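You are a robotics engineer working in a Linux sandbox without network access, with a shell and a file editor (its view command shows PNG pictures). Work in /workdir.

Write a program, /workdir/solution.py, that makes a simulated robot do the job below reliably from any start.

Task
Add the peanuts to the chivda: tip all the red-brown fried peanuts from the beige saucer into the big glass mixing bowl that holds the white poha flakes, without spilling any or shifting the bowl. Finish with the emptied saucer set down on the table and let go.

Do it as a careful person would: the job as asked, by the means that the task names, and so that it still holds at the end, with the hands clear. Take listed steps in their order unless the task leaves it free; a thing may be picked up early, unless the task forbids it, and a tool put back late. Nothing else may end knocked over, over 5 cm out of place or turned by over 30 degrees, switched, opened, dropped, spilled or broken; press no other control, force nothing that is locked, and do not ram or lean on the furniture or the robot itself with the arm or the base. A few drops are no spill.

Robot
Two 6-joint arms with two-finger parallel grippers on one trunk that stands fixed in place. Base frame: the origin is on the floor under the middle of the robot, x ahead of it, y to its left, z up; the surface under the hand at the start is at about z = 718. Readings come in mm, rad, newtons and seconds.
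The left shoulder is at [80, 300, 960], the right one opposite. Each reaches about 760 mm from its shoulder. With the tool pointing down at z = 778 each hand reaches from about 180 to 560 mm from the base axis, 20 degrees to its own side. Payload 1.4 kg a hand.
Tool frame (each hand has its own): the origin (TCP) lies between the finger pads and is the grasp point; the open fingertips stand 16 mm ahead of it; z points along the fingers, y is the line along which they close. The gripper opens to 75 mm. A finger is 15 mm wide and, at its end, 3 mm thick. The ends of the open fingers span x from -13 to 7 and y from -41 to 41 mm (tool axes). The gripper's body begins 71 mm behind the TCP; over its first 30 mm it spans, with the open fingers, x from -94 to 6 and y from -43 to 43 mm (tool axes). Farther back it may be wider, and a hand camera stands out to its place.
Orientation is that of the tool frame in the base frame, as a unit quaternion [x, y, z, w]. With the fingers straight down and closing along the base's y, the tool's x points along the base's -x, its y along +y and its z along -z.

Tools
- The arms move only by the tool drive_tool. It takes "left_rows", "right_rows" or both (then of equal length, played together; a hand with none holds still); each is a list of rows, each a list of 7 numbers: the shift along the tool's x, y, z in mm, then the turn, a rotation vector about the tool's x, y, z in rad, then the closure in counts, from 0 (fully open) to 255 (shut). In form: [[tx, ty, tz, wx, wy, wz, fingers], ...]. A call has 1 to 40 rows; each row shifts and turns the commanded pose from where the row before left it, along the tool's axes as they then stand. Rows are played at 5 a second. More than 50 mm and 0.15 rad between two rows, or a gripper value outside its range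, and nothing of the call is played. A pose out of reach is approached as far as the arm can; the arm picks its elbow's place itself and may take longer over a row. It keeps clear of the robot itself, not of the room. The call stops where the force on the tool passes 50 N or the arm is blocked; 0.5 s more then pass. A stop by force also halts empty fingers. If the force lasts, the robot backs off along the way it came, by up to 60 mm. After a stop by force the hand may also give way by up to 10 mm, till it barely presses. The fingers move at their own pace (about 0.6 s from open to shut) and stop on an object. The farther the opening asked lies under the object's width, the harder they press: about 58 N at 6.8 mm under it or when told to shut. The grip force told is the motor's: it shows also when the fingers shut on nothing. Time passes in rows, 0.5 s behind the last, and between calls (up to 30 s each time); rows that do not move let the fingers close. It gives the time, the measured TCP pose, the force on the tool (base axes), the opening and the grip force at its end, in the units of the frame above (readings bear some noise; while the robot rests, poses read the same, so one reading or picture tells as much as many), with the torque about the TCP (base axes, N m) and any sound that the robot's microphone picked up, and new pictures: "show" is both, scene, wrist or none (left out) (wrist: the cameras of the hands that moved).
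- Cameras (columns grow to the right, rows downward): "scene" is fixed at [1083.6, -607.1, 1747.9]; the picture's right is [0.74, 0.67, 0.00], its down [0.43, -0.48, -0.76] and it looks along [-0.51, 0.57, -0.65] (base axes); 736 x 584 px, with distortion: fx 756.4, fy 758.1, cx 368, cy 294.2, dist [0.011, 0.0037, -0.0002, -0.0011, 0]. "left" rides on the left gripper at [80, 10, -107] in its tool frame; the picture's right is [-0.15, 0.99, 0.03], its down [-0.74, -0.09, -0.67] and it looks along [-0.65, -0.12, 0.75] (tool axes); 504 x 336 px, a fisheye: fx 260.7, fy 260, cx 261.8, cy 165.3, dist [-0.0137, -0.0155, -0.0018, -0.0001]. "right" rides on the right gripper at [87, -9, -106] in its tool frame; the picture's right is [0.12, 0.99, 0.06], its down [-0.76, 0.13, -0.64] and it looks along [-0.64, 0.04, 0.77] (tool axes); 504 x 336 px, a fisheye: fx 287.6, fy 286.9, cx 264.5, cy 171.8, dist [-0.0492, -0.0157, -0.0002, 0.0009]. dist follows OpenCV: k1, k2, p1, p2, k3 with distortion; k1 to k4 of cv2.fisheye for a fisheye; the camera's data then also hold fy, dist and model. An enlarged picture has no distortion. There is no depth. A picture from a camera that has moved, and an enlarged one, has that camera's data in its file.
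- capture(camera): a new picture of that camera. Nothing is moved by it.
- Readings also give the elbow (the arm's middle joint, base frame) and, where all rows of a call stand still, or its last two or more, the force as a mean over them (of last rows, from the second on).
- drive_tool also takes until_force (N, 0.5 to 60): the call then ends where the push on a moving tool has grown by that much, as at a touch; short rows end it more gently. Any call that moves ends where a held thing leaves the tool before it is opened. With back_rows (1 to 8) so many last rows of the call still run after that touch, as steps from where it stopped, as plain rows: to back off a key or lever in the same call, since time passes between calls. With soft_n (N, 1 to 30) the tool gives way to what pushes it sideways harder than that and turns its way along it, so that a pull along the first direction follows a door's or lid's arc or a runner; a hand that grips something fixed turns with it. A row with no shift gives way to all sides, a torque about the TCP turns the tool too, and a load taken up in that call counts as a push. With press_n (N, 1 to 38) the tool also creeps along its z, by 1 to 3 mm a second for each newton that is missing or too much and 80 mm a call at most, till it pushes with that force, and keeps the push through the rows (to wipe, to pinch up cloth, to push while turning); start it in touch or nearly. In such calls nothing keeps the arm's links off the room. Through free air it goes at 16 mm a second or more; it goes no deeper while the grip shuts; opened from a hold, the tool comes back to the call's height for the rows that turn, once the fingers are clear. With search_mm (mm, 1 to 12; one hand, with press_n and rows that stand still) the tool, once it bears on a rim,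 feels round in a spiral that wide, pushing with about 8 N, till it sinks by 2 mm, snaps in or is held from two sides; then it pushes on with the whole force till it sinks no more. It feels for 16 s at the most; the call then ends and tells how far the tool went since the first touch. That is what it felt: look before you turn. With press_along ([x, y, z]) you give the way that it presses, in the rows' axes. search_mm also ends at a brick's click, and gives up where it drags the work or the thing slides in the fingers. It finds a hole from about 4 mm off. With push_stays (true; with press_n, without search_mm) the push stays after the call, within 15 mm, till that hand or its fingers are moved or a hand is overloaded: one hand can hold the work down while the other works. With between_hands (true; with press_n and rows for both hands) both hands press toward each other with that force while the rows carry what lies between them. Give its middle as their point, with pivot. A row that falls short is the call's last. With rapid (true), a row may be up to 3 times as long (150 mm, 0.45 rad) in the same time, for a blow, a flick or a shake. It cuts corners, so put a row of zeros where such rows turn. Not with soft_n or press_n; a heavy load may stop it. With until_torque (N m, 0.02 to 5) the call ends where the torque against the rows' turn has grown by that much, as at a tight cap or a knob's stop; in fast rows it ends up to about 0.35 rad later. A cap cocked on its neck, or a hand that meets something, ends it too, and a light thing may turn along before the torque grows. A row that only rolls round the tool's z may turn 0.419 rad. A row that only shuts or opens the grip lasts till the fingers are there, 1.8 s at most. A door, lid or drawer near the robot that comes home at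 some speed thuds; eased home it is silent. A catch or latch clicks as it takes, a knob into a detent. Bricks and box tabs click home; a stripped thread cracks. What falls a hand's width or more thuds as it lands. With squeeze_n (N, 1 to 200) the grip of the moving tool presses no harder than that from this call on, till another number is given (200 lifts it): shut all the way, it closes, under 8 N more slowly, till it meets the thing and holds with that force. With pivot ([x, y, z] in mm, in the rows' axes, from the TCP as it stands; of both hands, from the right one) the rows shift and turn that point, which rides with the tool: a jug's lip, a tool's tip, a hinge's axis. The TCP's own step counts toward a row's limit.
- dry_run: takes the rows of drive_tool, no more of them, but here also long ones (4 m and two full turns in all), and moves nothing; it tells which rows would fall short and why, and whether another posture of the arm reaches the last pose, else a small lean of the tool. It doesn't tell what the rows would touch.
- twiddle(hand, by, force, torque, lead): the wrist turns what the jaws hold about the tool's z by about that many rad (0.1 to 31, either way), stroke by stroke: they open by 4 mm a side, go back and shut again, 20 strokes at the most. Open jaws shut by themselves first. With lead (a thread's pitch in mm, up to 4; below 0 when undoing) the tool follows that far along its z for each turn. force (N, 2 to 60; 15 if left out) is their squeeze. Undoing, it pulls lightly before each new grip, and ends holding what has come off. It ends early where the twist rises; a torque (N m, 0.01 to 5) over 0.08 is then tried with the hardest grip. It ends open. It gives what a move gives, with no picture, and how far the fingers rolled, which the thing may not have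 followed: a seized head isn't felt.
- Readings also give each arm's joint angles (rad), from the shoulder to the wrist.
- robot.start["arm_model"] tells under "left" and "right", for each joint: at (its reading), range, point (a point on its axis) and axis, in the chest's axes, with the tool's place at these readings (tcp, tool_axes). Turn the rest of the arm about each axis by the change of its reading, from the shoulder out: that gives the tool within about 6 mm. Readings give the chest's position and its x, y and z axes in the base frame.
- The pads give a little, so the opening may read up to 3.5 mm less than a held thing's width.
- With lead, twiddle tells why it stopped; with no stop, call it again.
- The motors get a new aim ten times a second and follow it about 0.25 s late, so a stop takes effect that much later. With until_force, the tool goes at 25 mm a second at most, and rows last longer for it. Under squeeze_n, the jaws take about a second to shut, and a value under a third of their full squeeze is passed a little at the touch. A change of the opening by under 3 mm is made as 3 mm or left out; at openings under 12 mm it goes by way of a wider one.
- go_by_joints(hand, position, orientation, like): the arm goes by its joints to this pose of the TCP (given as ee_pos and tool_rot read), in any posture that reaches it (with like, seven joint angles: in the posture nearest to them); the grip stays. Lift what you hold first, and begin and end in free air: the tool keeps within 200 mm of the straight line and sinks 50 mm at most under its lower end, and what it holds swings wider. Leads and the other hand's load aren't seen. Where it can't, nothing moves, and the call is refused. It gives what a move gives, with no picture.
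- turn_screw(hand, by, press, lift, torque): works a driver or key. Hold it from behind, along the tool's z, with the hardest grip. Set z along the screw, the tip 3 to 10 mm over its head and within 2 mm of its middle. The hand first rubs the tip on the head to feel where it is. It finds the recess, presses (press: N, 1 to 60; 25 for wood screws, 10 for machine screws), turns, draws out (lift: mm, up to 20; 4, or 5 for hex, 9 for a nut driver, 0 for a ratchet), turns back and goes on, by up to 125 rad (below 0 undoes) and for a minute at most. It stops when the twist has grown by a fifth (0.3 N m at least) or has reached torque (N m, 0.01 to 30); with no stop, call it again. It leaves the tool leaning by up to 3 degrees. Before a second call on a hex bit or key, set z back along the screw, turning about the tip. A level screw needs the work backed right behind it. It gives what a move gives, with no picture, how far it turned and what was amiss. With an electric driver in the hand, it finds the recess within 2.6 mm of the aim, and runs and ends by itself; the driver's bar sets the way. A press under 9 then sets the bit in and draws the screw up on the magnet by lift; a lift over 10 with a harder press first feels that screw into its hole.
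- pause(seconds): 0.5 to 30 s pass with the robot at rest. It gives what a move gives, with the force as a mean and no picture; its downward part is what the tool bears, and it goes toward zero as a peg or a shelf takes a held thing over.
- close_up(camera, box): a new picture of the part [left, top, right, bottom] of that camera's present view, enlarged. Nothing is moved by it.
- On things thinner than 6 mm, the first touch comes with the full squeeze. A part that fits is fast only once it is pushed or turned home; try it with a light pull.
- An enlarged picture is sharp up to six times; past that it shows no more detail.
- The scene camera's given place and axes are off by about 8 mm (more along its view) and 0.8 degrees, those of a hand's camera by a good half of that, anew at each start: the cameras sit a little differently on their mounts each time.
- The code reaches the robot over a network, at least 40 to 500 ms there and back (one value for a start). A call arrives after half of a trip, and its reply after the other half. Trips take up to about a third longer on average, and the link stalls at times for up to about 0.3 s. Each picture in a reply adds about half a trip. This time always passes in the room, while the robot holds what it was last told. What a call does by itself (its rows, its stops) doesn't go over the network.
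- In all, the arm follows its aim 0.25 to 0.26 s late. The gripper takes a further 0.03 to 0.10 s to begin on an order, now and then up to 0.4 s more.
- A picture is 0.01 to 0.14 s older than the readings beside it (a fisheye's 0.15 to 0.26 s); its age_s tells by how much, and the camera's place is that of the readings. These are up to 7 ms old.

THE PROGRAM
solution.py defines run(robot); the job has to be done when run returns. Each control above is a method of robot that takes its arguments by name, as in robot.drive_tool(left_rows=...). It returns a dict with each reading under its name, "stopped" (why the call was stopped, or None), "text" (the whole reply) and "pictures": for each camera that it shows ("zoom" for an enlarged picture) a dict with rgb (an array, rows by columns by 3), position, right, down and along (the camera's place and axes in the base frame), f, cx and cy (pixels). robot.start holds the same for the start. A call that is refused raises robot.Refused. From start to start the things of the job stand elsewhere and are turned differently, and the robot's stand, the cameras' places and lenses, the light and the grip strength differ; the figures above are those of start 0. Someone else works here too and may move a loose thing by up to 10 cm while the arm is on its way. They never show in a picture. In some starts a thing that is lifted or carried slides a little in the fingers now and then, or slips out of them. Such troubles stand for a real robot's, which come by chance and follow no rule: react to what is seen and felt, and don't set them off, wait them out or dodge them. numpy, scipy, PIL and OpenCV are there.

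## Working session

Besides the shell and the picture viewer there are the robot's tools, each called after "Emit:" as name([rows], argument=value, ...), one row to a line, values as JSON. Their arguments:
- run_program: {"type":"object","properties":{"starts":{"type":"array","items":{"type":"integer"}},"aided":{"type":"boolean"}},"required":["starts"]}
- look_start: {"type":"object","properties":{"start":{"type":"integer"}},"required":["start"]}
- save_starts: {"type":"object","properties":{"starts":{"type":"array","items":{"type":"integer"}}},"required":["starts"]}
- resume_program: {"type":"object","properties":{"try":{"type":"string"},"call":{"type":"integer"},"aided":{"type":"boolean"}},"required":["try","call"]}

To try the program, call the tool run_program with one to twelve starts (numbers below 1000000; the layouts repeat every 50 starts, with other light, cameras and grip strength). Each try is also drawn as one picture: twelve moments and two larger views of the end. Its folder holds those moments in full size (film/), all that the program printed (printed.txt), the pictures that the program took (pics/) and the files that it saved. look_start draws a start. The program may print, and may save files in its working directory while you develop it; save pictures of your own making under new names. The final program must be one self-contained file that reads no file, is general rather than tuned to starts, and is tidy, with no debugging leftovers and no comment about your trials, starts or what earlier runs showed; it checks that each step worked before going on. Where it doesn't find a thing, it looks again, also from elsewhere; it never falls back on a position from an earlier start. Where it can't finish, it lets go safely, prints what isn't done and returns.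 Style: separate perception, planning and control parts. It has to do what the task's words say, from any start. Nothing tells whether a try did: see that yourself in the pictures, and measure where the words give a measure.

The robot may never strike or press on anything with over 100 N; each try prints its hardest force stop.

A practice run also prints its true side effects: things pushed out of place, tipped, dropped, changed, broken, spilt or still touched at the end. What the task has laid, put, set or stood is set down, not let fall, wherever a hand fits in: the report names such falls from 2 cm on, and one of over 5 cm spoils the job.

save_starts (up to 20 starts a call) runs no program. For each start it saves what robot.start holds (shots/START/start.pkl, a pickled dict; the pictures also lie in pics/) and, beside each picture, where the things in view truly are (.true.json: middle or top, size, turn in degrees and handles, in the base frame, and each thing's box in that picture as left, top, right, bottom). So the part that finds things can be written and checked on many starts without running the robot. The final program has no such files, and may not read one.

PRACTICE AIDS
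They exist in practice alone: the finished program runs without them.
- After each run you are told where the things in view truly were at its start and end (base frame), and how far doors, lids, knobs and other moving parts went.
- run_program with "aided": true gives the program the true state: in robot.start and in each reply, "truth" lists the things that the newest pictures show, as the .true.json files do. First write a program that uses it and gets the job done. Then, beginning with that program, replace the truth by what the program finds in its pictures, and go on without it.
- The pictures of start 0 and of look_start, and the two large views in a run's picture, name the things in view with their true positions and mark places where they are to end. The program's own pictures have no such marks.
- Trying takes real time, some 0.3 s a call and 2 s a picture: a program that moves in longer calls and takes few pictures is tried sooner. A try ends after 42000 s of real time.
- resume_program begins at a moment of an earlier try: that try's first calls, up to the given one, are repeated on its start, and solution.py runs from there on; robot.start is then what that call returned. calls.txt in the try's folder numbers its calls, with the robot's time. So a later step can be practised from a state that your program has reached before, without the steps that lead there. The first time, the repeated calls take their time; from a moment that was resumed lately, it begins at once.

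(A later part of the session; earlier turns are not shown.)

View /workdir/tmp/m0.png

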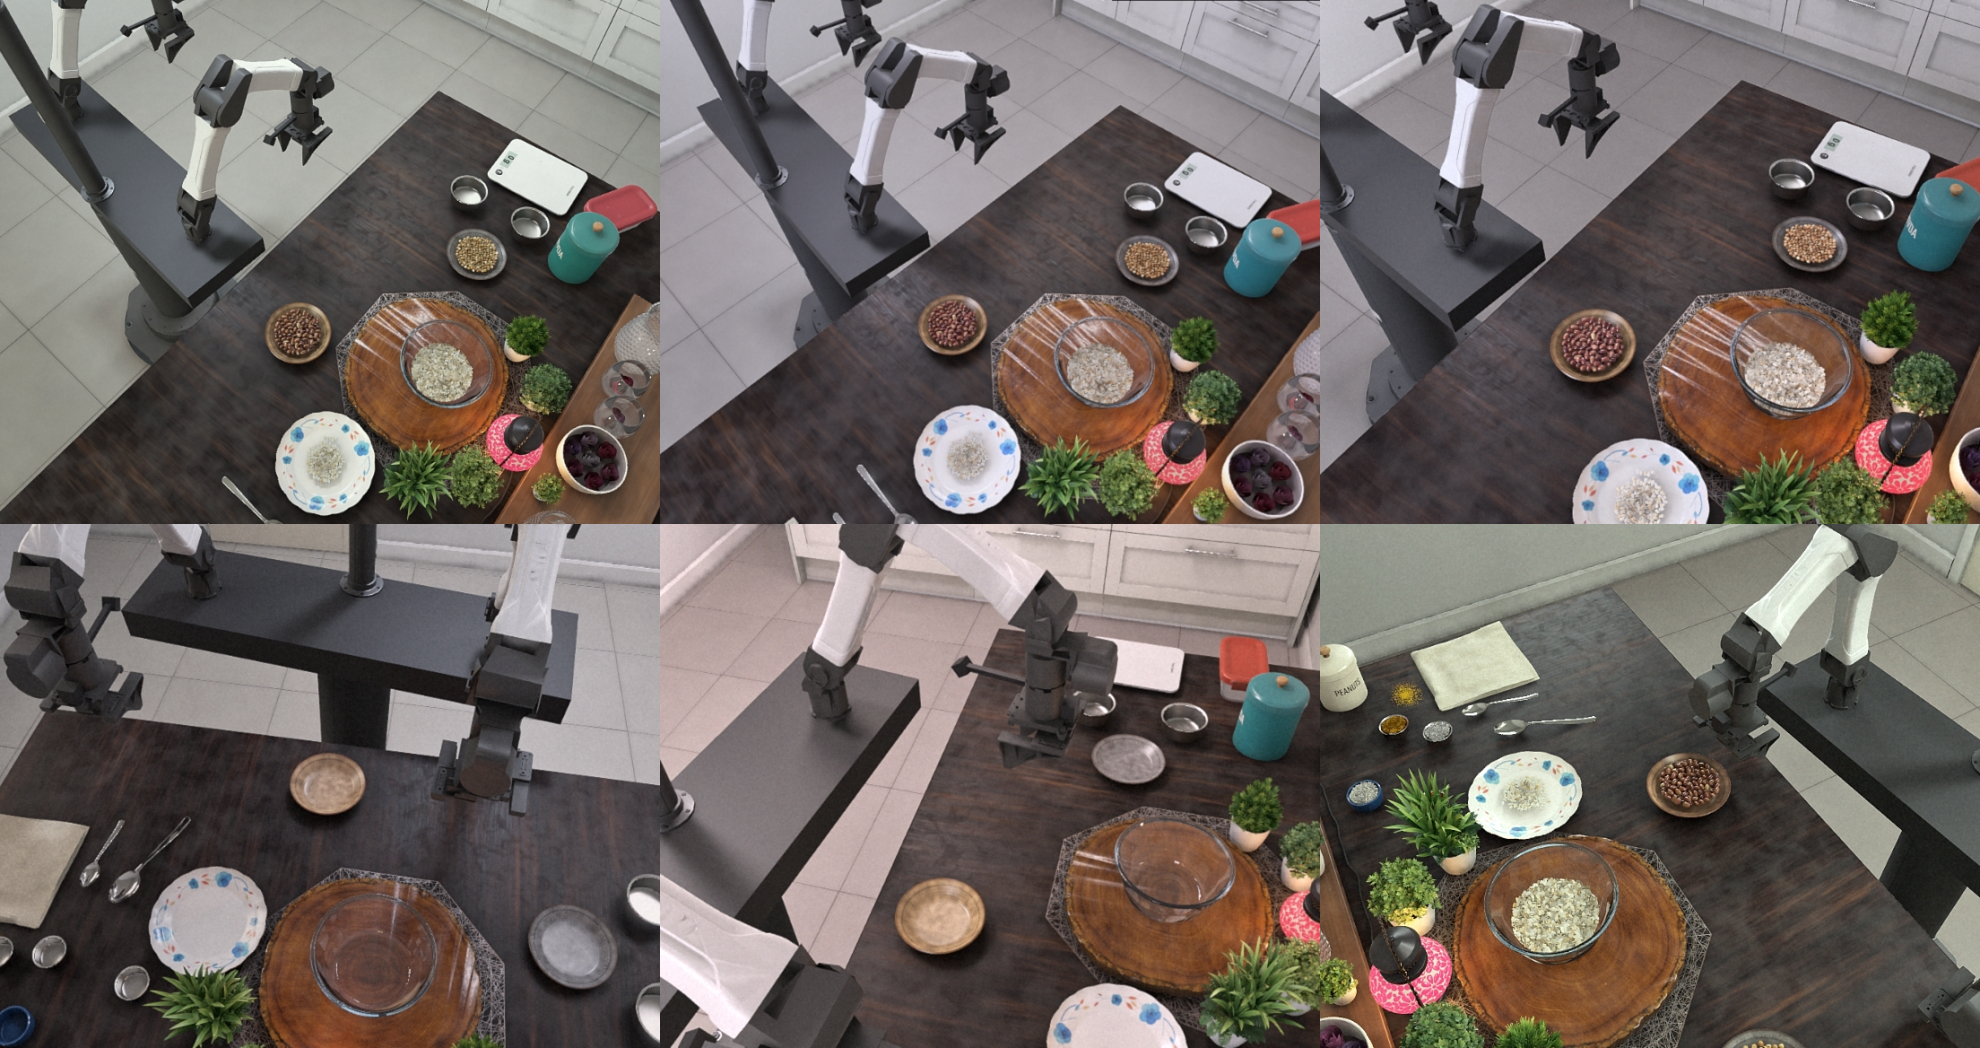

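```bash
cd /workdir; cat > solution.py <<'E'
import numpy as np
def run(robot):
    print([k for k in robot.start], [a for a in dir(robot) if not a.startswith('_')])
    T={t['name']:t for t in robot.start['truth']} if isinstance(robot.start['truth'],list) else robot.start['truth']
    print(T)
    r=robot.pause(seconds=1)
    print(r['text'])
    r=robot.capture(camera='scene')
    print(r['text'], r.keys())
    for n in ['saucer of fried peanuts','glass mixing bowl']:
        p=robot.start['pictures']['scene']
        d=np.array(T[n]['centre'])-p['position']
        z=d@p['along']; u=p['cx']+p['f']*(d@p['right'])/z; v=p['cy']+p['f']*(d@p['down'])/z
        r=robot.close_up(camera='scene',box=[int(u-70),int(v-55),int(u+70),int(v+55)])
        print(r['text'],{a:(b if a!='rgb' else b.shape) for a,b in r['pictures']['zoom'].items()})
E
```

```text
(no output)
```

Emit:
run_program(starts=[0,4], aided=true)

```text
start 0: the program ran to its end; ended at 2 s after 4 calls; force stops 0; side effects: none; picture: runs/004_start0/film.png
truly, at the start (base frame, mm): saucer of fried peanuts middle [370.0, 54.0, 731.0], turned 52.0 degrees; glass mixing bowl middle [672.0, 216.0, 781.0], turned 95.0 degrees; teaspoon middle [600.0, -271.0, 724.0], turned 2.0 degrees; spoon middle [587.0, -186.0, 726.0], turned -14.0 degrees; saucer of chana dal middle [549.0, 499.0, 728.0], turned -84.0 degrees; napkin middle [667.0, -407.0, 720.0], its own corners [[560.0, -324.0, 718.0], [561.0, -330.0, 720.0], [567.0, -327.0, 721.0], [570.0, -324.0, 722.0]], 26% lying open; round wooden board middle [677.0, 216.0, 730.0], turned -83.0 degrees; steel snack bowl middle [449.0, 614.0, 738.0], turned -131.0 degrees; openwork place mat middle [697.0, 221.0, 719.0], turned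 -83.0 degrees; flowered plate middle [664.0, -47.0, 729.0], turned -55.0 degrees; artificial fir tree middle [773.0, 380.0, 796.0], turned -83.0 degrees; salt cup middle [781.0, -255.0, 729.0], turned -53.0 degrees; steel snack bowl middle [625.0, 630.0, 738.0], turned -50.0 degrees; turmeric cup middle [806.0, -333.0, 729.0], turned -102.0 degrees
truly, at the end (base frame, mm): saucer of fried peanuts middle [370.0, 54.0, 731.0], turned 52.0 degrees; glass mixing bowl middle [672.0, 216.0, 781.0], turned 95.0 degrees; teaspoon middle [600.0, -271.0, 724.0], turned 2.0 degrees; spoon middle [587.0, -186.0, 726.0], turned -14.0 degrees; saucer of chana dal middle [549.0, 499.0, 728.0], turned -84.0 degrees; napkin middle [667.0, -407.0, 720.0], its own corners [[560.0, -324.0, 718.0], [561.0, -330.0, 720.0], [567.0, -327.0, 721.0], [570.0, -324.0, 722.0]], 26% lying open; round wooden board middle [677.0, 216.0, 730.0], turned -83.0 degrees; steel snack bowl middle [449.0, 614.0, 738.0], turned -131.0 degrees; openwork place mat middle [697.0, 221.0, 719.0], turned -83.0 degrees; flowered plate middle [664.0, -47.0, 729.0], turned -55.0 degrees; artificial fir tree middle [773.0, 380.0, 796.0], turned -83.0 degrees; salt cup middle [781.0, -255.0, 729.0], turned -53.0 degrees; steel snack bowl middle [625.0, 630.0, 738.0], turned -50.0 degrees; turmeric cup middle [806.0, -333.0, 729.0], turned -102.0 degrees
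, 'yaw': -83.0, 'tilt': 0, 'foot_top_z': [719.0, 740.0]}, 'steel snack bowl': {'name': 'steel snack bowl', 'centre': [625.0, 630.0, 738.0], 'size': [88.0, 88.0, 39.0], 'yaw': -50.0, 'tilt': 0, 'foot_top_z': [718.0, 757.0]}, 'openwork place mat': {'name': 'openwork place mat', 'centre': [697.0, 221.0, 719.0], 'size': [406.0, 393.0, 1.0], 'yaw': -83.0, 'tilt': 0, 'foot_top_z': [718.0, 719.0]}, 'flowered plate': {'name': 'flowered plate', 'centre': [664.0, -47.0, 729.0], 'size': [180.0, 178.0, 23.0], 'yaw': -55.0, 'tilt': 0, 'foot_top_z': [718.0, 740.0]}, 'artificial fir tree': {'name': 'artificial fir tree', 'centre': [773.0, 380.0, 796.0], 'size': [81.0, 84.0, 153.0], 'yaw': -83.0, 'tilt': 0, 'foot_top_z': [719.0, 872.0]}, 'salt cup': {'name': 'salt cup', 'centre': [781.0, -255.0, 729.0], 'size': [50.0, 50.0, 21.0], 'yaw': -53.0, 'tilt': 0, 'foot_top_z': [718.0, 739.0]}, 'turmeric cup': {'name': 'turmeric cup', 'centre': [806.0, -333.0, 729.0], 'size': [50.0, 50.0, 21.0], 'yaw': -102.0, 'tilt': 0, 'foot_top_z': [718.0, 739.0]}}
t: 1.6
left_ee_pos: [396.9, 303.0, 886.6]
left_tool_rot: [-0.001, 1.0, 0.003, 0.0]
left_contact_force: [-0.2, -0.2, 0.5]
left_mean force: [-0.27, 0.31, -0.1]
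left_ft_torque: [0.02, -0.03, 0.03]
left_opening: 74.9
left_gripper_force: 0.0
left_joint angles: [-0.005, 0.464, 0.0, 1.625, 1.052, 1.576, -0.003]
left_elbow: [198.1, 301.1, 1195.8]
right_ee_pos: [398.6, -299.7, 885.3]
right_tool_rot: [-0.005, 1.0, -0.003, 0.004]
right_contact_force: [0.3, -0.2, -0.1]
right_mean force: [-0.15, 0.24, -0.16]
right_ft_torque: [0.0, -0.05, -0.03]
right_opening: 74.9
right_gripper_force: 0.1
right_joint angles: [0.005, 0.464, 0.0, 1.628, 1.042, 1.578, -0.005]
right_elbow: [197.9, -299.0, 1196.0]
chest position: [0.0, 0.0, 960.0]
chest axes: [[1.0, 0.0, 0.0], [0.0, 1.0, 0.0], [0.0, 0.0, 1.0]]
taken dict_keys(['stopped', 'text', 'taken', 'truth', 'pictures'])
5.26 times; it has an f, cx and cy of its own {'position': array([1083.6, -607.1, 1747.9]), 'right': array([0.7445, 0.6676, 0.    ]), 'down': array([ 0.4324, -0.4821, -0.762 ]), 'along': array([-0.5087,  0.5673, -0.6476]), 'f': 3978.6, 'cx': 625.3, 'cy': -127.8, 'age_s': 0.088, 'rgb': (582, 736, 3)}
5.26 times; it has an f, cx and cy of its own {'position': array([1083.6, -607.1, 1747.9]), 'right': array([0.7445, 0.6676, 0.    ]), 'down': array([ 0.4324, -0.4821, -0.762 ]), 'along': array([-0.5087,  0.5673, -0.6476]), 'f': 3978.6, 'cx': -373.9, 'cy': -201.0, 'age_s': 0.082, 'rgb': (582, 736, 3)}

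start 4: the program ran to its end; ended at 2 s after 4 calls; force stops 0; side effects: none; picture: runs/004_start4/film.png
truly, at the start (base frame, mm): saucer of fried peanuts middle [368.0, -110.0, 823.0], turned 158.0 degrees; glass mixing bowl middle [708.0, 60.0, 879.0], turned 140.0 degrees; spoon middle [571.0, -329.0, 818.0], turned -19.0 degrees; saucer of chana dal middle [579.0, 415.0, 820.0], turned -63.0 degrees; teaspoon middle [546.0, -439.0, 815.0], turned -5.0 degrees; flowered plate middle [630.0, -181.0, 820.0], turned -65.0 degrees; napkin middle [563.0, -573.0, 810.0], its own corners [[462.0, -461.0, 808.0], [462.0, -467.0, 810.0], [470.0, -466.0, 811.0], [474.0, -463.0, 812.0]], 26% lying open; steel snack bowl middle [563.0, 587.0, 830.0], turned -102.0 degrees; round wooden board middle [695.0, 103.0, 821.0], turned -93.0 degrees; salt cup middle [745.0, -391.0, 820.0], turned -108.0 degrees; chilli cup middle [770.0, -245.0, 820.0], turned -105.0 degrees; turmeric cup middle [732.0, -478.0, 820.0], turned -43.0 degrees; openwork place mat middle [717.0, 104.0, 809.0], turned -93.0 degrees; steel snack bowl middle [725.0, 560.0, 830.0], turned -127.0 degrees; artificial spider plant middle [798.0, -123.0, 910.0], turned -93.0 degrees; kitchen scale tare button middle [562.0, 698.0, 828.0], slid to -0.0 (shut 0.0, open 2.0)
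truly, at the end (base frame, mm): saucer of fried peanuts middle [368.0, -110.0, 823.0], turned 158.0 degrees; glass mixing bowl middle [708.0, 60.0, 879.0], turned 140.0 degrees; spoon middle [571.0, -329.0, 818.0], turned -19.0 degrees; saucer of chana dal middle [579.0, 415.0, 820.0], turned -63.0 degrees; teaspoon middle [546.0, -439.0, 815.0], turned -5.0 degrees; flowered plate middle [630.0, -181.0, 820.0], turned -65.0 degrees; napkin middle [563.0, -573.0, 810.0], its own corners [[462.0, -461.0, 808.0], [462.0, -467.0, 810.0], [470.0, -466.0, 811.0], [474.0, -463.0, 812.0]], 26% lying open; steel snack bowl middle [563.0, 587.0, 830.0], turned -102.0 degrees; round wooden board middle [695.0, 103.0, 821.0], turned -93.0 degrees; salt cup middle [745.0, -391.0, 820.0], turned -108.0 degrees; chilli cup middle [770.0, -245.0, 820.0], turned -105.0 degrees; turmeric cup middle [732.0, -478.0, 820.0], turned -43.0 degrees; openwork place mat middle [717.0, 104.0, 809.0], turned -93.0 degrees; steel snack bowl middle [725.0, 560.0, 830.0], turned -127.0 degrees; artificial spider plant middle [798.0, -123.0, 910.0], turned -93.0 degrees; kitchen scale tare button middle [562.0, 698.0, 828.0], slid to -0.0 (shut 0.0, open 2.0)
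truly, parts that move: kitchen scale tare button slides from 0 (shut) to 2 (open) mm: -0 at the start, -0 to -0 on the way, -0 at the end
t cup': {'name': 'salt cup', 'centre': [745.0, -391.0, 820.0], 'size': [55.0, 55.0, 24.0], 'yaw': -108.0, 'tilt': 0, 'foot_top_z': [808.0, 832.0]}, 'chilli cup': {'name': 'chilli cup', 'centre': [770.0, -245.0, 820.0], 'size': [55.0, 55.0, 24.0], 'yaw': -105.0, 'tilt': 0, 'foot_top_z': [808.0, 832.0]}, 'turmeric cup': {'name': 'turmeric cup', 'centre': [732.0, -478.0, 820.0], 'size': [55.0, 55.0, 24.0], 'yaw': -43.0, 'tilt': 0, 'foot_top_z': [808.0, 832.0]}, 'openwork place mat': {'name': 'openwork place mat', 'centre': [717.0, 104.0, 809.0], 'size': [448.0, 434.0, 2.0], 'yaw': -93.0, 'tilt': 0, 'foot_top_z': [808.0, 809.0]}, 'artificial spider plant': {'name': 'artificial spider plant', 'centre': [798.0, -123.0, 910.0], 'size': [144.0, 132.0, 201.0], 'yaw': -93.0, 'tilt': 0, 'foot_top_z': [809.0, 1010.0]}, 'kitchen scale tare button': {'name': 'kitchen scale tare button', 'centre': [562.0, 698.0, 828.0], 'handles': [[562.0, 698.0, 829.0]], 'moves': 'slides', 'axis': [0.0, 0.0, -1.0], 'now': -0.0, 'shut_open': [0.0, 2.0]}}
t: 1.6
left_ee_pos: [397.5, 301.9, 884.7]
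left_tool_rot: [-0.001, 1.0, -0.002, 0.002]
left_contact_force: [-0.7, -0.3, -0.6]
left_mean force: [-0.05, 0.07, -0.39]
left_ft_torque: [-0.02, -0.02, -0.03]
left_opening: 74.9
left_gripper_force: 0.2
left_joint angles: [-0.007, 0.466, 0.0, 1.628, 1.044, 1.567, -0.005]
left_elbow: [199.1, 301.0, 1196.0]
right_ee_pos: [397.2, -298.4, 883.8]
right_tool_rot: [-0.005, 1.0, 0.004, 0.0]
right_contact_force: [-0.3, -0.5, 0.9]
right_mean force: [0.04, 0.08, 0.16]
right_ft_torque: [0.02, -0.04, 0.0]
right_opening: 74.9
right_gripper_force: 0.1
right_joint angles: [0.002, 0.468, 0.0, 1.63, 1.044, 1.564, -0.005]
right_elbow: [199.1, -299.9, 1196.2]
chest position: [-0.0, 0.0, 960.0]
chest axes: [[1.0, 0.0, 0.0], [0.0, 1.0, 0.0], [0.0, 0.0, 1.0]]
taken dict_keys(['stopped', 'text', 'taken', 'truth', 'pictures'])
5.24 times; it has an f, cx and cy of its own {'position': array([1039.6,  372.9, 1544.4]), 'right': array([-0.6737,  0.739 ,  0.    ]), 'down': array([ 0.4641,  0.4232, -0.7781]), 'along': array([-0.575 , -0.5243, -0.6281]), 'f': 4046.5, 'cx': 12.9, 'cy': 124.6, 'age_s': 0.099, 'rgb': (582, 736, 3)}
5.20 times; it has an f, cx and cy of its own {'position': array([1039.6,  372.9, 1544.4]), 'right': array([-0.6737,  0.739 ,  0.    ]), 'down': array([ 0.4641,  0.4232, -0.7781]), 'along': array([-0.575 , -0.5243, -0.6281]), 'f': 4014.3, 'cx': 411.9, 'cy': -919.2, 'age_s': 0.112, 'rgb': (582, 736, 3)}
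```

```bash
cd /workdir; ls -R runs | head -60; python3 -c "
import cv2,glob,numpy as np
fs=sorted(glob.glob('runs/004_start0/pics/*zoom*.png'))+sorted(glob.glob('runs/004_start4/pics/*zoom*.png'))
print(fs)
ims=[cv2.imread(f) for f in fs]
cv2.imwrite('tmp/m0.png',np.vstack([np.hstack(ims[:2]),np.hstack(ims[2:])]))
"
```

```text
runs:
004_start0
004_start4

runs/004_start0:
calls.txt
film
film.png
pics
printed.txt
solution.py

runs/004_start0/film:
00_0s.png
01_0s.png
02_0s.png
03_2s.png
04_2s.png
05_2s.png
06_2s.png
07_2s.png
08_2s.png
09_2s.png
10_2s.png
11_2s.png

runs/004_start0/pics:
000_left.json
000_left.png
000_right.json
000_right.png
000_scene.json
000_scene.png
002_scene.json
002_scene.png
003_zoom.json
003_zoom.png
004_zoom.json
004_zoom.png

runs/004_start4:
calls.txt
film
film.png
pics
printed.txt
solution.py

runs/004_start4/film:
00_0s.png
01_0s.png
02_0s.png
03_2s.png
04_2s.png
05_2s.png
06_2s.png
07_2s.png
08_2s.png
09_2s.png
10_2s.png
['runs/004_start0/pics/003_zoom.png', 'runs/004_start0/pics/004_zoom.png', 'runs/004_start4/pics/003_zoom.png', 'runs/004_start4/pics/004_zoom.png']
```

View /workdir/tmp/m0.png

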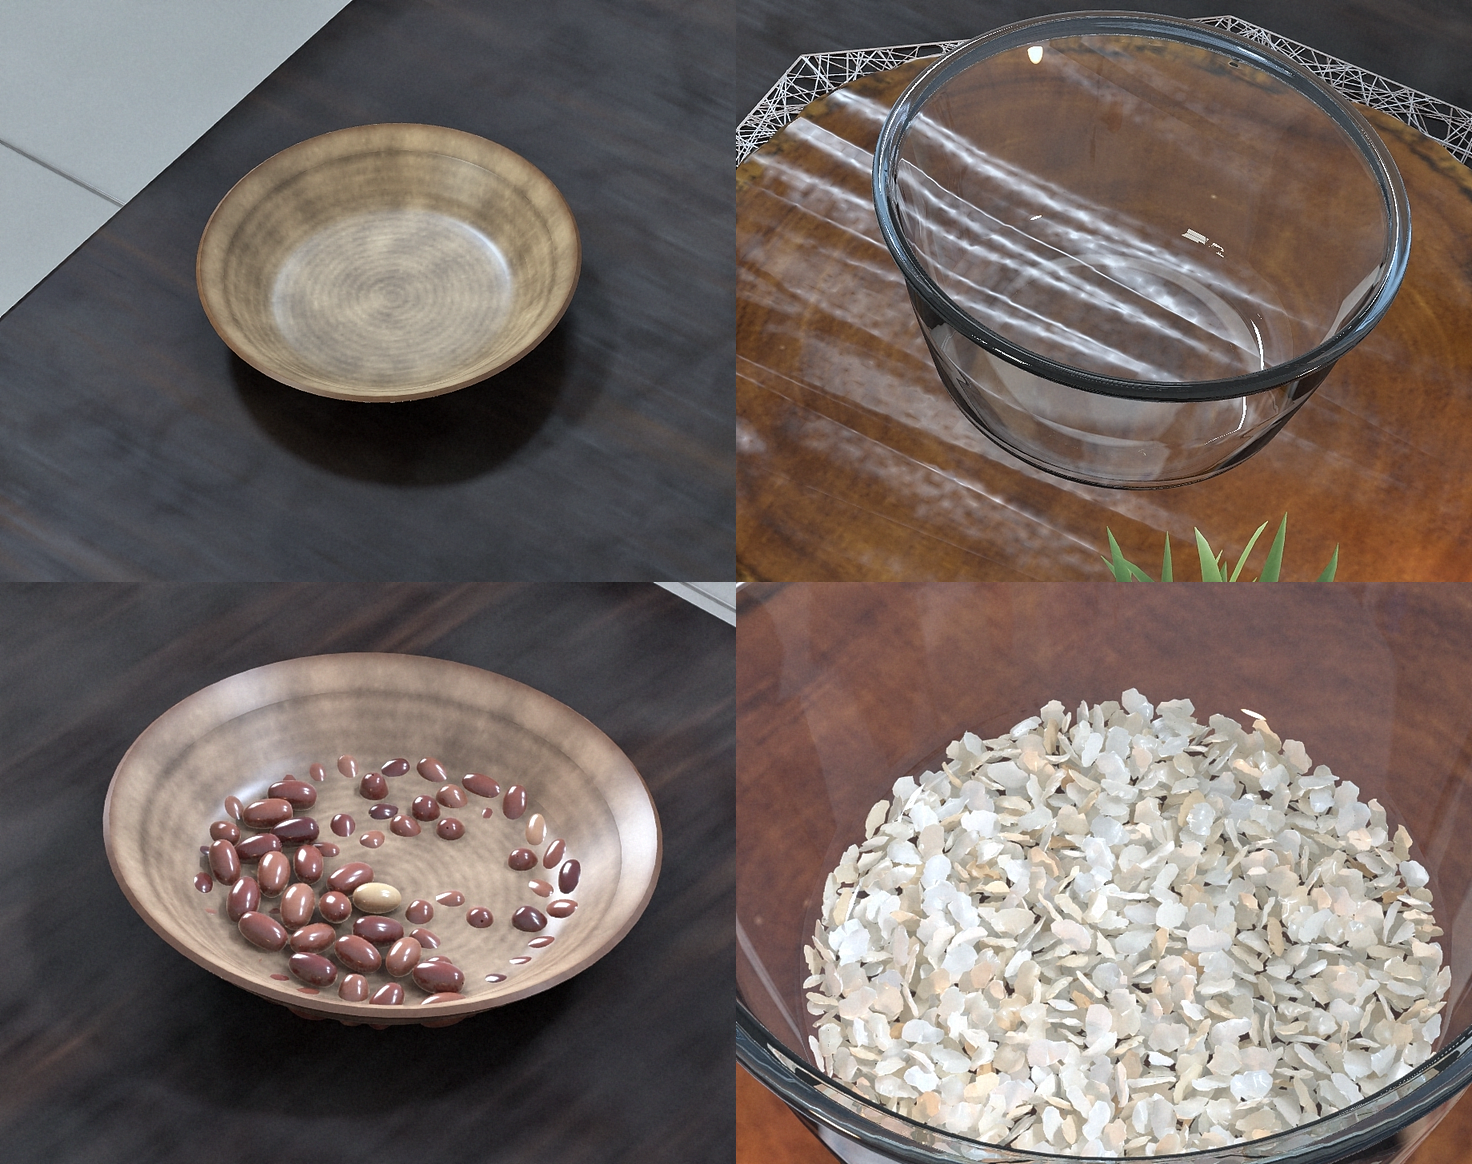

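View /workdir/runs/004_start0/film.png

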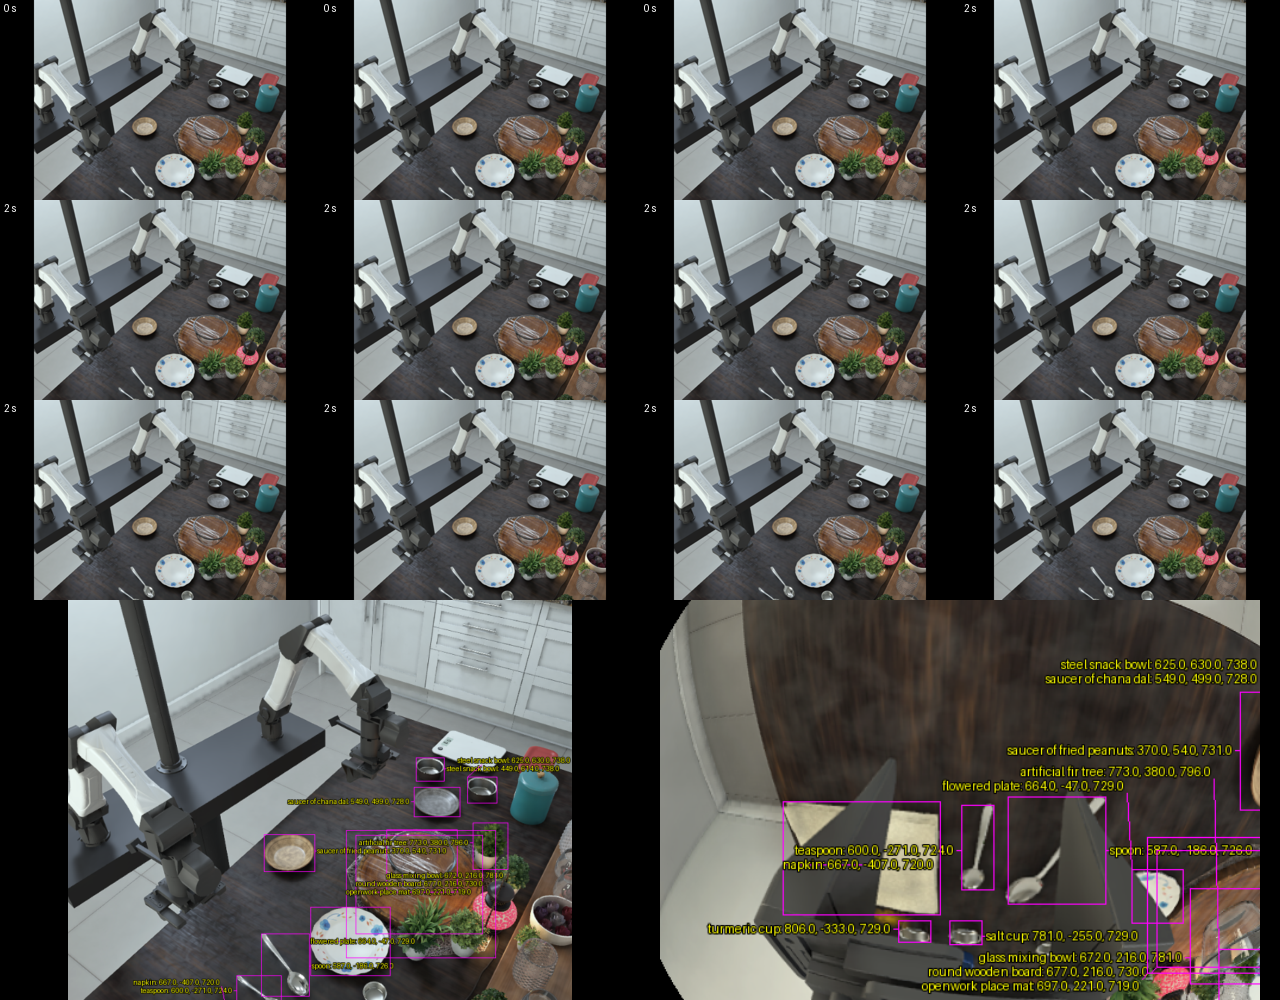

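```bash
cd /workdir; cat > tmp/common.py <<'E'
import pickle,json,numpy as np,cv2,glob,os
def load(s):
    st=pickle.load(open(f'/workdir/shots/{s}/start.pkl','rb'))
    T={}
    for c in ['left','right','scene']:
        for t in json.load(open(f'/workdir/shots/{s}/pics/000_{c}.true.json'))['things']:
            if c!='scene': t.pop('box',None)
            n=t['name']
            if n in T and np.linalg.norm(np.array(T[n]['centre'])-t['centre'])>5: n+='2'
            T[n]=t
    return st,T
def allshots(): return sorted(int(x) for x in os.listdir('/workdir/shots'))
SA='saucer of fried peanuts';BO='glass mixing bowl'
def grid(ims,n):
    while len(ims)%n: ims.append(np.zeros_like(ims[0]))
    return np.vstack([np.hstack(ims[i:i+n]) for i in range(0,len(ims),n)])
E
cat > tmp/mont.py <<'E'
from common import *
ims=[]
for s in range(56):
    st,T=load(s)
    im=st['pictures']['scene']['rgb'][:,:,::-1]
    o=[]
    for n in (SA,BO):
        b=T[n].get('box',[0,0,10,10]); c=im[max(b[1]-8,0):b[3]+8,max(b[0]-8,0):b[2]+8]
        o.append(cv2.resize(c,(120,110),interpolation=cv2.INTER_AREA))
    o=np.hstack(o); cv2.putText(o,str(s),(2,14),0,.55,(0,255,255),2)
    ims.append(o)
cv2.imwrite('/workdir/tmp/m0.png',grid(ims,7))
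E
cd tmp; python3 mont.py
```

```text
(no output)
```

View /workdir/tmp/m0.png

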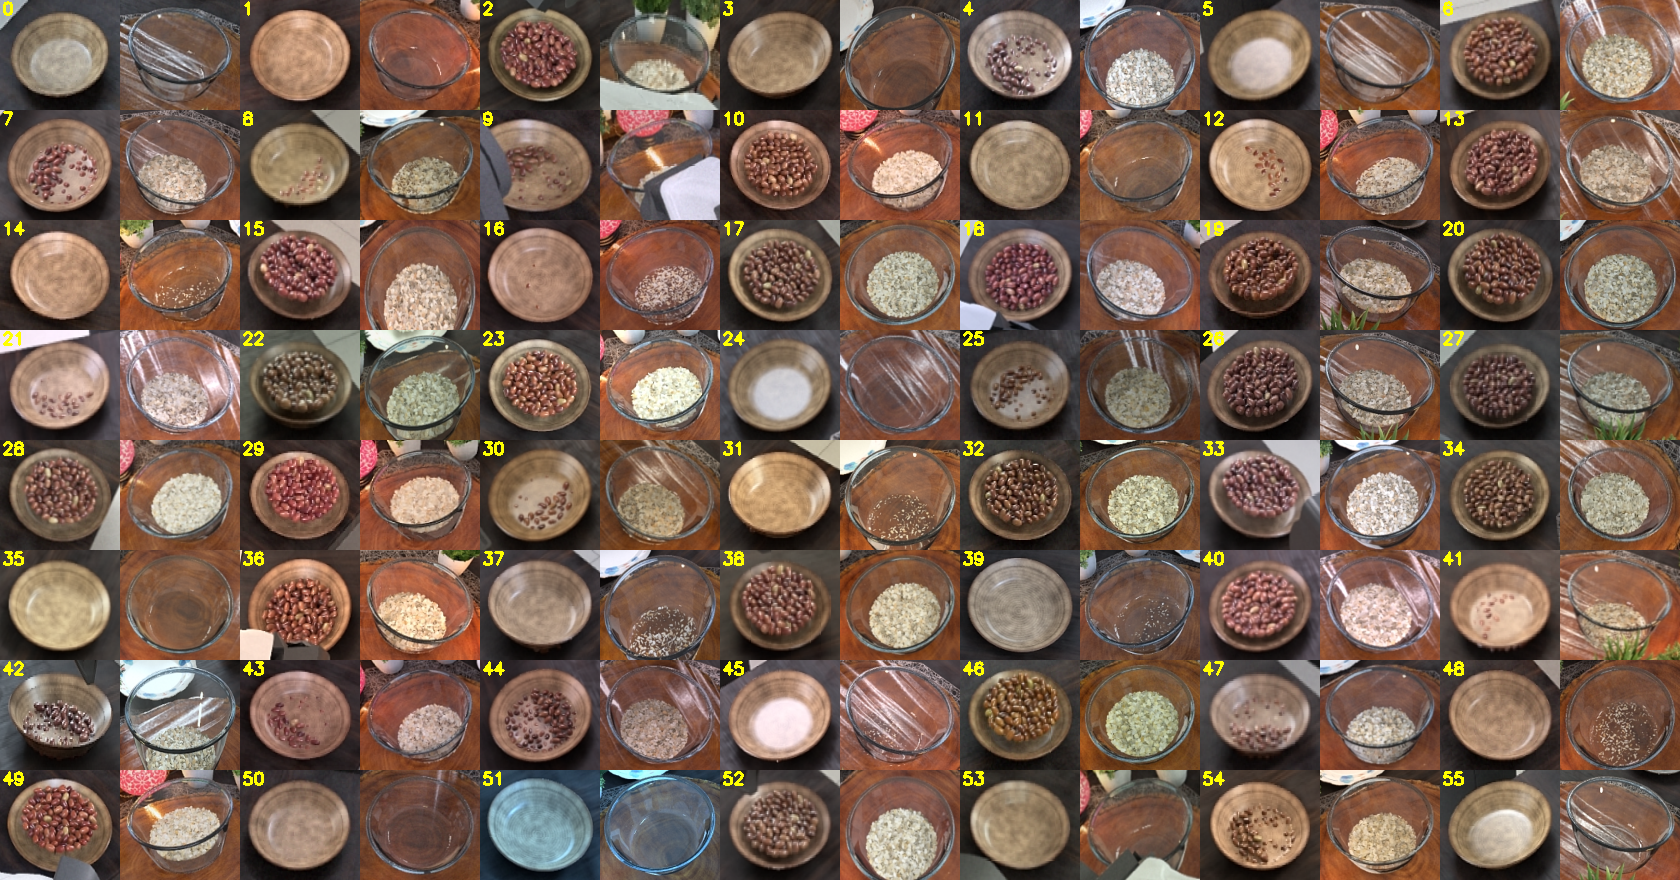

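```bash
cd /workdir; mkdir -p dev; cat > dev/base.py <<'E'
import numpy as np, cv2, pickle
from scipy.spatial.transform import Rotation as Rot
UP=np.array([0,0,1.])
def unit(v): return np.asarray(v,float)/np.linalg.norm(v)
def rv(v): return Rot.from_rotvec(v).as_matrix()
def logr(R): return Rot.from_matrix(R).as_rotvec()
def heading(a): return np.array([np.cos(a),np.sin(a),0.])
def grasp_R(az,pitch,side):
    e=heading(az); z=np.cos(pitch)*e-np.sin(pitch)*UP
    x=side*np.cross(UP,e)
    return np.column_stack([x,np.cross(z,x),z])
LOG=[]
class Hand:
    def __init__(s,robot,name):
        s.robot=robot;s.name=name;s.grip=0;s.read(robot.start);s.cp=s.p.copy();s.cR=s.R.copy()
    def read(s,r):
        s.r=r;n=s.name
        s.p=np.array(r[n+'_ee_pos'],float);s.R=Rot.from_quat(r[n+'_tool_rot']).as_matrix()
        s.f=np.array(r[n+'_contact_force']);s.open=r[n+'_opening'];s.q=np.array(r[n+'_joint angles'])
    def path(s,poses,step=30,turn=.12,grip=None,hold=0,**kw):
        rows=[];p,R=s.cp,s.cR
        if grip is not None: s.grip=grip
        for P,Q in poses:
            w=logr(R.T@Q);n=max(1,int(np.ceil(max(np.linalg.norm(P-p)/step,np.linalg.norm(w)/turn))))
            d=(P-p)/n
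            for i in range(n):
                rows.append([*map(float,R.T@d),*map(float,w/n),float(s.grip)]);R=R@rv(w/n)
            p=np.array(P,float)
        rows+=[[0,0,0,0,0,0,float(s.grip)]]*hold
        for i in range(0,len(rows),40):
            k=dict(kw)
            if i+40<len(rows): k.pop('show',None)
            r=s.robot.drive_tool(**{s.name+'_rows':rows[i:i+40]},**k);s.read(r)
            if r['stopped']: print('STOPPED',r['stopped']);break
        s.cp,s.cR=p,R
        LOG.append(dict(r=r,cp=p,cR=R,hand=s.name))
        return r
    def say(s,t=''):
        tr={x['name']:x for x in s.r.get('truth',[])}.get('saucer of fried peanuts',{})
        print(t,'t',s.r['t'],'dp',(s.p-s.cp).round(1),'dw',np.degrees(logr(s.R@s.cR.T)).round(1),'f',s.f,'open',s.open,s.r[s.name+'_gripper_force'],'q',s.q.round(2),tr.get('centre'),tr.get('tilt'))
def counts(mm): return 255*(1-mm/75)
def dump(): pickle.dump(LOG,open('log.pkl','wb'))
E
cat > dev/e1.py <<'E'
def run(robot):
    T={t['name']:t for t in robot.start['truth']}
    S=T['saucer of fried peanuts'];c=np.array(S['centre']);c[2]=S['foot_top_z'][1];r=S['size'][0]/2
    h=Hand(robot,'left')
    LOG.append(dict(r=robot.start,hand='left'))
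    az=np.arctan2(c[1]-300,c[0]-60)
    def zoom(P,w):
        p=robot.start['pictures']['scene'];d=P-p['position']
        z=d@p['along']; u=p['cx']+p['f']*(d@p['right'])/z; v=p['cy']+p['f']*(d@p['down'])/z
        w=w*p['f']/z
        u=np.clip(u,w,736-w);v=np.clip(v,.8*w,584-.8*w)
        robot.close_up(camera='scene',box=[int(u-w),int(v-.8*w),int(u+w),int(v+.8*w)])
    h.path([(h.cp+[0,0,60],h.cR)]);h.say()
    h.path([(h.cp,h.cR)]);h.say()
    h.path([(h.cp,h.cR)]);h.say()
    for da,pit,back,up,g in [(0,80,120,0,0),(0,60,120,0,0),(0,40,120,0,counts(30)),(.5,40,60,0,255),(0,40,40,0,counts(30)),(0,15,80,35,0),(0,30,100,100,0)]:
        R=grasp_R(az+da,np.radians(pit),1)
        P=c-r*heading(az+da)-back*R[:,2]+up*UP
        h.path([(P,R)],grip=g,hold=2,show='wrist');h.say()
        if pit in(80,40): zoom(P-80*R[:,2],200)
    dump()
E
cat dev/base.py dev/e1.py > solution.py
```

```text
(no output)
```

Emit:
run_program(starts=[11], aided=true)

```text
start 11: the program ran to its end; ended at 20 s after 14 calls; force stops 0; side effects: none; picture: runs/005_start11/film.png
truly, at the start (base frame, mm): saucer of fried peanuts middle [475.0, -119.0, 824.0], turned 121.0 degrees; glass mixing bowl middle [795.0, 140.0, 880.0], turned 130.0 degrees; spoon middle [713.0, -299.0, 818.0], turned 18.0 degrees; teaspoon middle [720.0, -371.0, 816.0], turned 14.0 degrees; saucer of chana dal middle [701.0, 500.0, 821.0], turned -58.0 degrees; flowered plate middle [752.0, -131.0, 821.0], turned -60.0 degrees; napkin middle [720.0, -535.0, 811.0], its own corners [[608.0, -431.0, 809.0], [608.0, -438.0, 811.0], [616.0, -435.0, 812.0], [619.0, -432.0, 813.0]], 26% lying open; steel snack bowl middle [609.0, 653.0, 831.0], turned -109.0 degrees; round wooden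 board middle [792.0, 162.0, 822.0], turned -88.0 degrees
truly, at the end (base frame, mm): saucer of fried peanuts middle [475.0, -119.0, 824.0], turned 121.0 degrees; glass mixing bowl middle [795.0, 140.0, 880.0], turned 130.0 degrees; spoon middle [713.0, -299.0, 818.0], turned 18.0 degrees; teaspoon middle [720.0, -371.0, 816.0], turned 14.0 degrees; flowered plate middle [752.0, -131.0, 821.0], turned -60.0 degrees; napkin middle [720.0, -535.0, 811.0], its own corners [[608.0, -431.0, 809.0], [608.0, -438.0, 811.0], [616.0, -435.0, 812.0], [619.0, -432.0, 813.0]], 26% lying open
 t 1.0 dp [-1.8  0.2 -4.9] dw [-0.1  0.9  0.1] f [ 0.   0.2 -3.6] open 74.9 0.0 q [ 0.    0.43  0.    1.42  1.3   1.58 -0.  ] [475.0, -119.0, 824.0] 0
 t 1.8 dp [-1.7  0.1 -5. ] dw [-0.1  0.9  0.1] f [ 0.2 -0.4 -1.6] open 74.9 0.1 q [ 0.    0.44  0.    1.42  1.3   1.58 -0.  ] [475.0, -119.0, 824.0] 0
 t 2.6 dp [-1.7  0.1 -5. ] dw [-0.1  0.9  0.1] f [-0.3 -0.3 -2.1] open 74.9 0.0 q [ 0.    0.44  0.    1.42  1.3   1.58 -0.  ] [475.0, -119.0, 824.0] 0
 t 7.6 dp [1.  3.1 1.7] dw [-0.3 -0.4  0.5] f [-4.2  6.3 -2.4] open 74.9 0.0 q [ 0.88  0.76  0.    0.88  1.32  1.59 -1.48] [475.0, -119.0, 824.0] 0
 t 9.4 dp [ 0.  -2.1 -1.1] dw [0.3 0.6 0.1] f [ 2.8 -3.2  1.6] open 74.9 0.0 q [ 0.91  0.29  0.    1.77  0.57  1.63 -1.46] [475.0, -119.0, 824.0] 0
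 t 11.1 dp [-0.7 -1.  -1.9] dw [0.2 0.5 0.1] f [ 1.7 -2.3  0.3] open 29.6 0.1 q [ 0.94  0.08  0.    2.38 -0.18  1.68 -1.47] [475.0, -119.0, 824.0] 0
 t 13.3 dp [-1.1 -0.4  4.4] dw [-0.7  0.4 -0.5] f [-0.9  4.7  0.1] open 0.0 43.3 q [ 1.17  0.57  0.    1.81  0.11  2.19 -0.91] [475.0, -119.0, 824.0] 0
 t 15.6 dp [-1.6  0.3 -6. ] dw [0.5 0.3 0.1] f [ 0.7 -2.1 -2.8] open 30.0 0.0 q [ 0.92  0.43  0.    2.2  -0.35  1.67 -1.49] [475.0, -119.0, 824.0] 0
 t 17.6 dp [ 1.6 -2.4  3.3] dw [-0.7  0.   0.1] f [ 0.8 -0.1  2.7] open 74.9 0.0 q [ 0.95  0.44  0.    2.63 -1.24  1.72 -1.52] [475.0, -119.0, 824.0] 0
 t 19.4 dp [-1.6  1.2 -4.7] dw [0.3 0.  0. ] f [ 0.7 -0.2 -0.8] open 74.9 0.1 q [ 0.95 -0.08  0.    2.38 -0.19  1.71 -1.5 ] [475.0, -119.0, 824.0] 0
```

```bash
cd /workdir; ls runs/005_start11 runs/005_start11/pics | tr '\n' ' '; cat > tmp/show.py <<'E'
import sys,glob;sys.path.insert(0,'/workdir/tmp')
from common import *
n=int(sys.argv[1]);w=int(sys.argv[2]);fs=sys.argv[3:]
ims=[]
for f in fs:
    i=cv2.imread(f)
    if not ims: h=int(w*i.shape[0]/i.shape[1])
    i=cv2.resize(i,(w,h),interpolation=cv2.INTER_AREA); cv2.putText(i,'/'.join(x for x in f.split('/')[-3:] if x not in('pics','film'))[:-4],(3,14),0,.45,(0,255,255),1);ims.append(i)
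cv2.imwrite(os.environ.get('O','/workdir/tmp/m0.png'),grid(ims,n))
E
python3 tmp/show.py 3 504 runs/005_start11/pics/0*_left.png; O=tmp/m1.png python3 tmp/show.py 2 700 runs/005_start11/pics/0*_zoom.png
```

```text
runs/005_start11: calls.txt film film.png log.pkl pics printed.txt solution.py  runs/005_start11/pics: 000_left.json 000_left.png 000_right.json 000_right.png 000_scene.json 000_scene.png 004_left.json 004_left.png 006_zoom.json 006_zoom.png 007_left.json 007_left.png 008_left.json 008_left.png 009_zoom.json 009_zoom.png 010_left.json 010_left.png 012_zoom.json 012_zoom.png 013_left.json 013_left.png 014_zoom.json 014_zoom.png 015_left.json 015_left.png 016_left.json 016_left.png 
```

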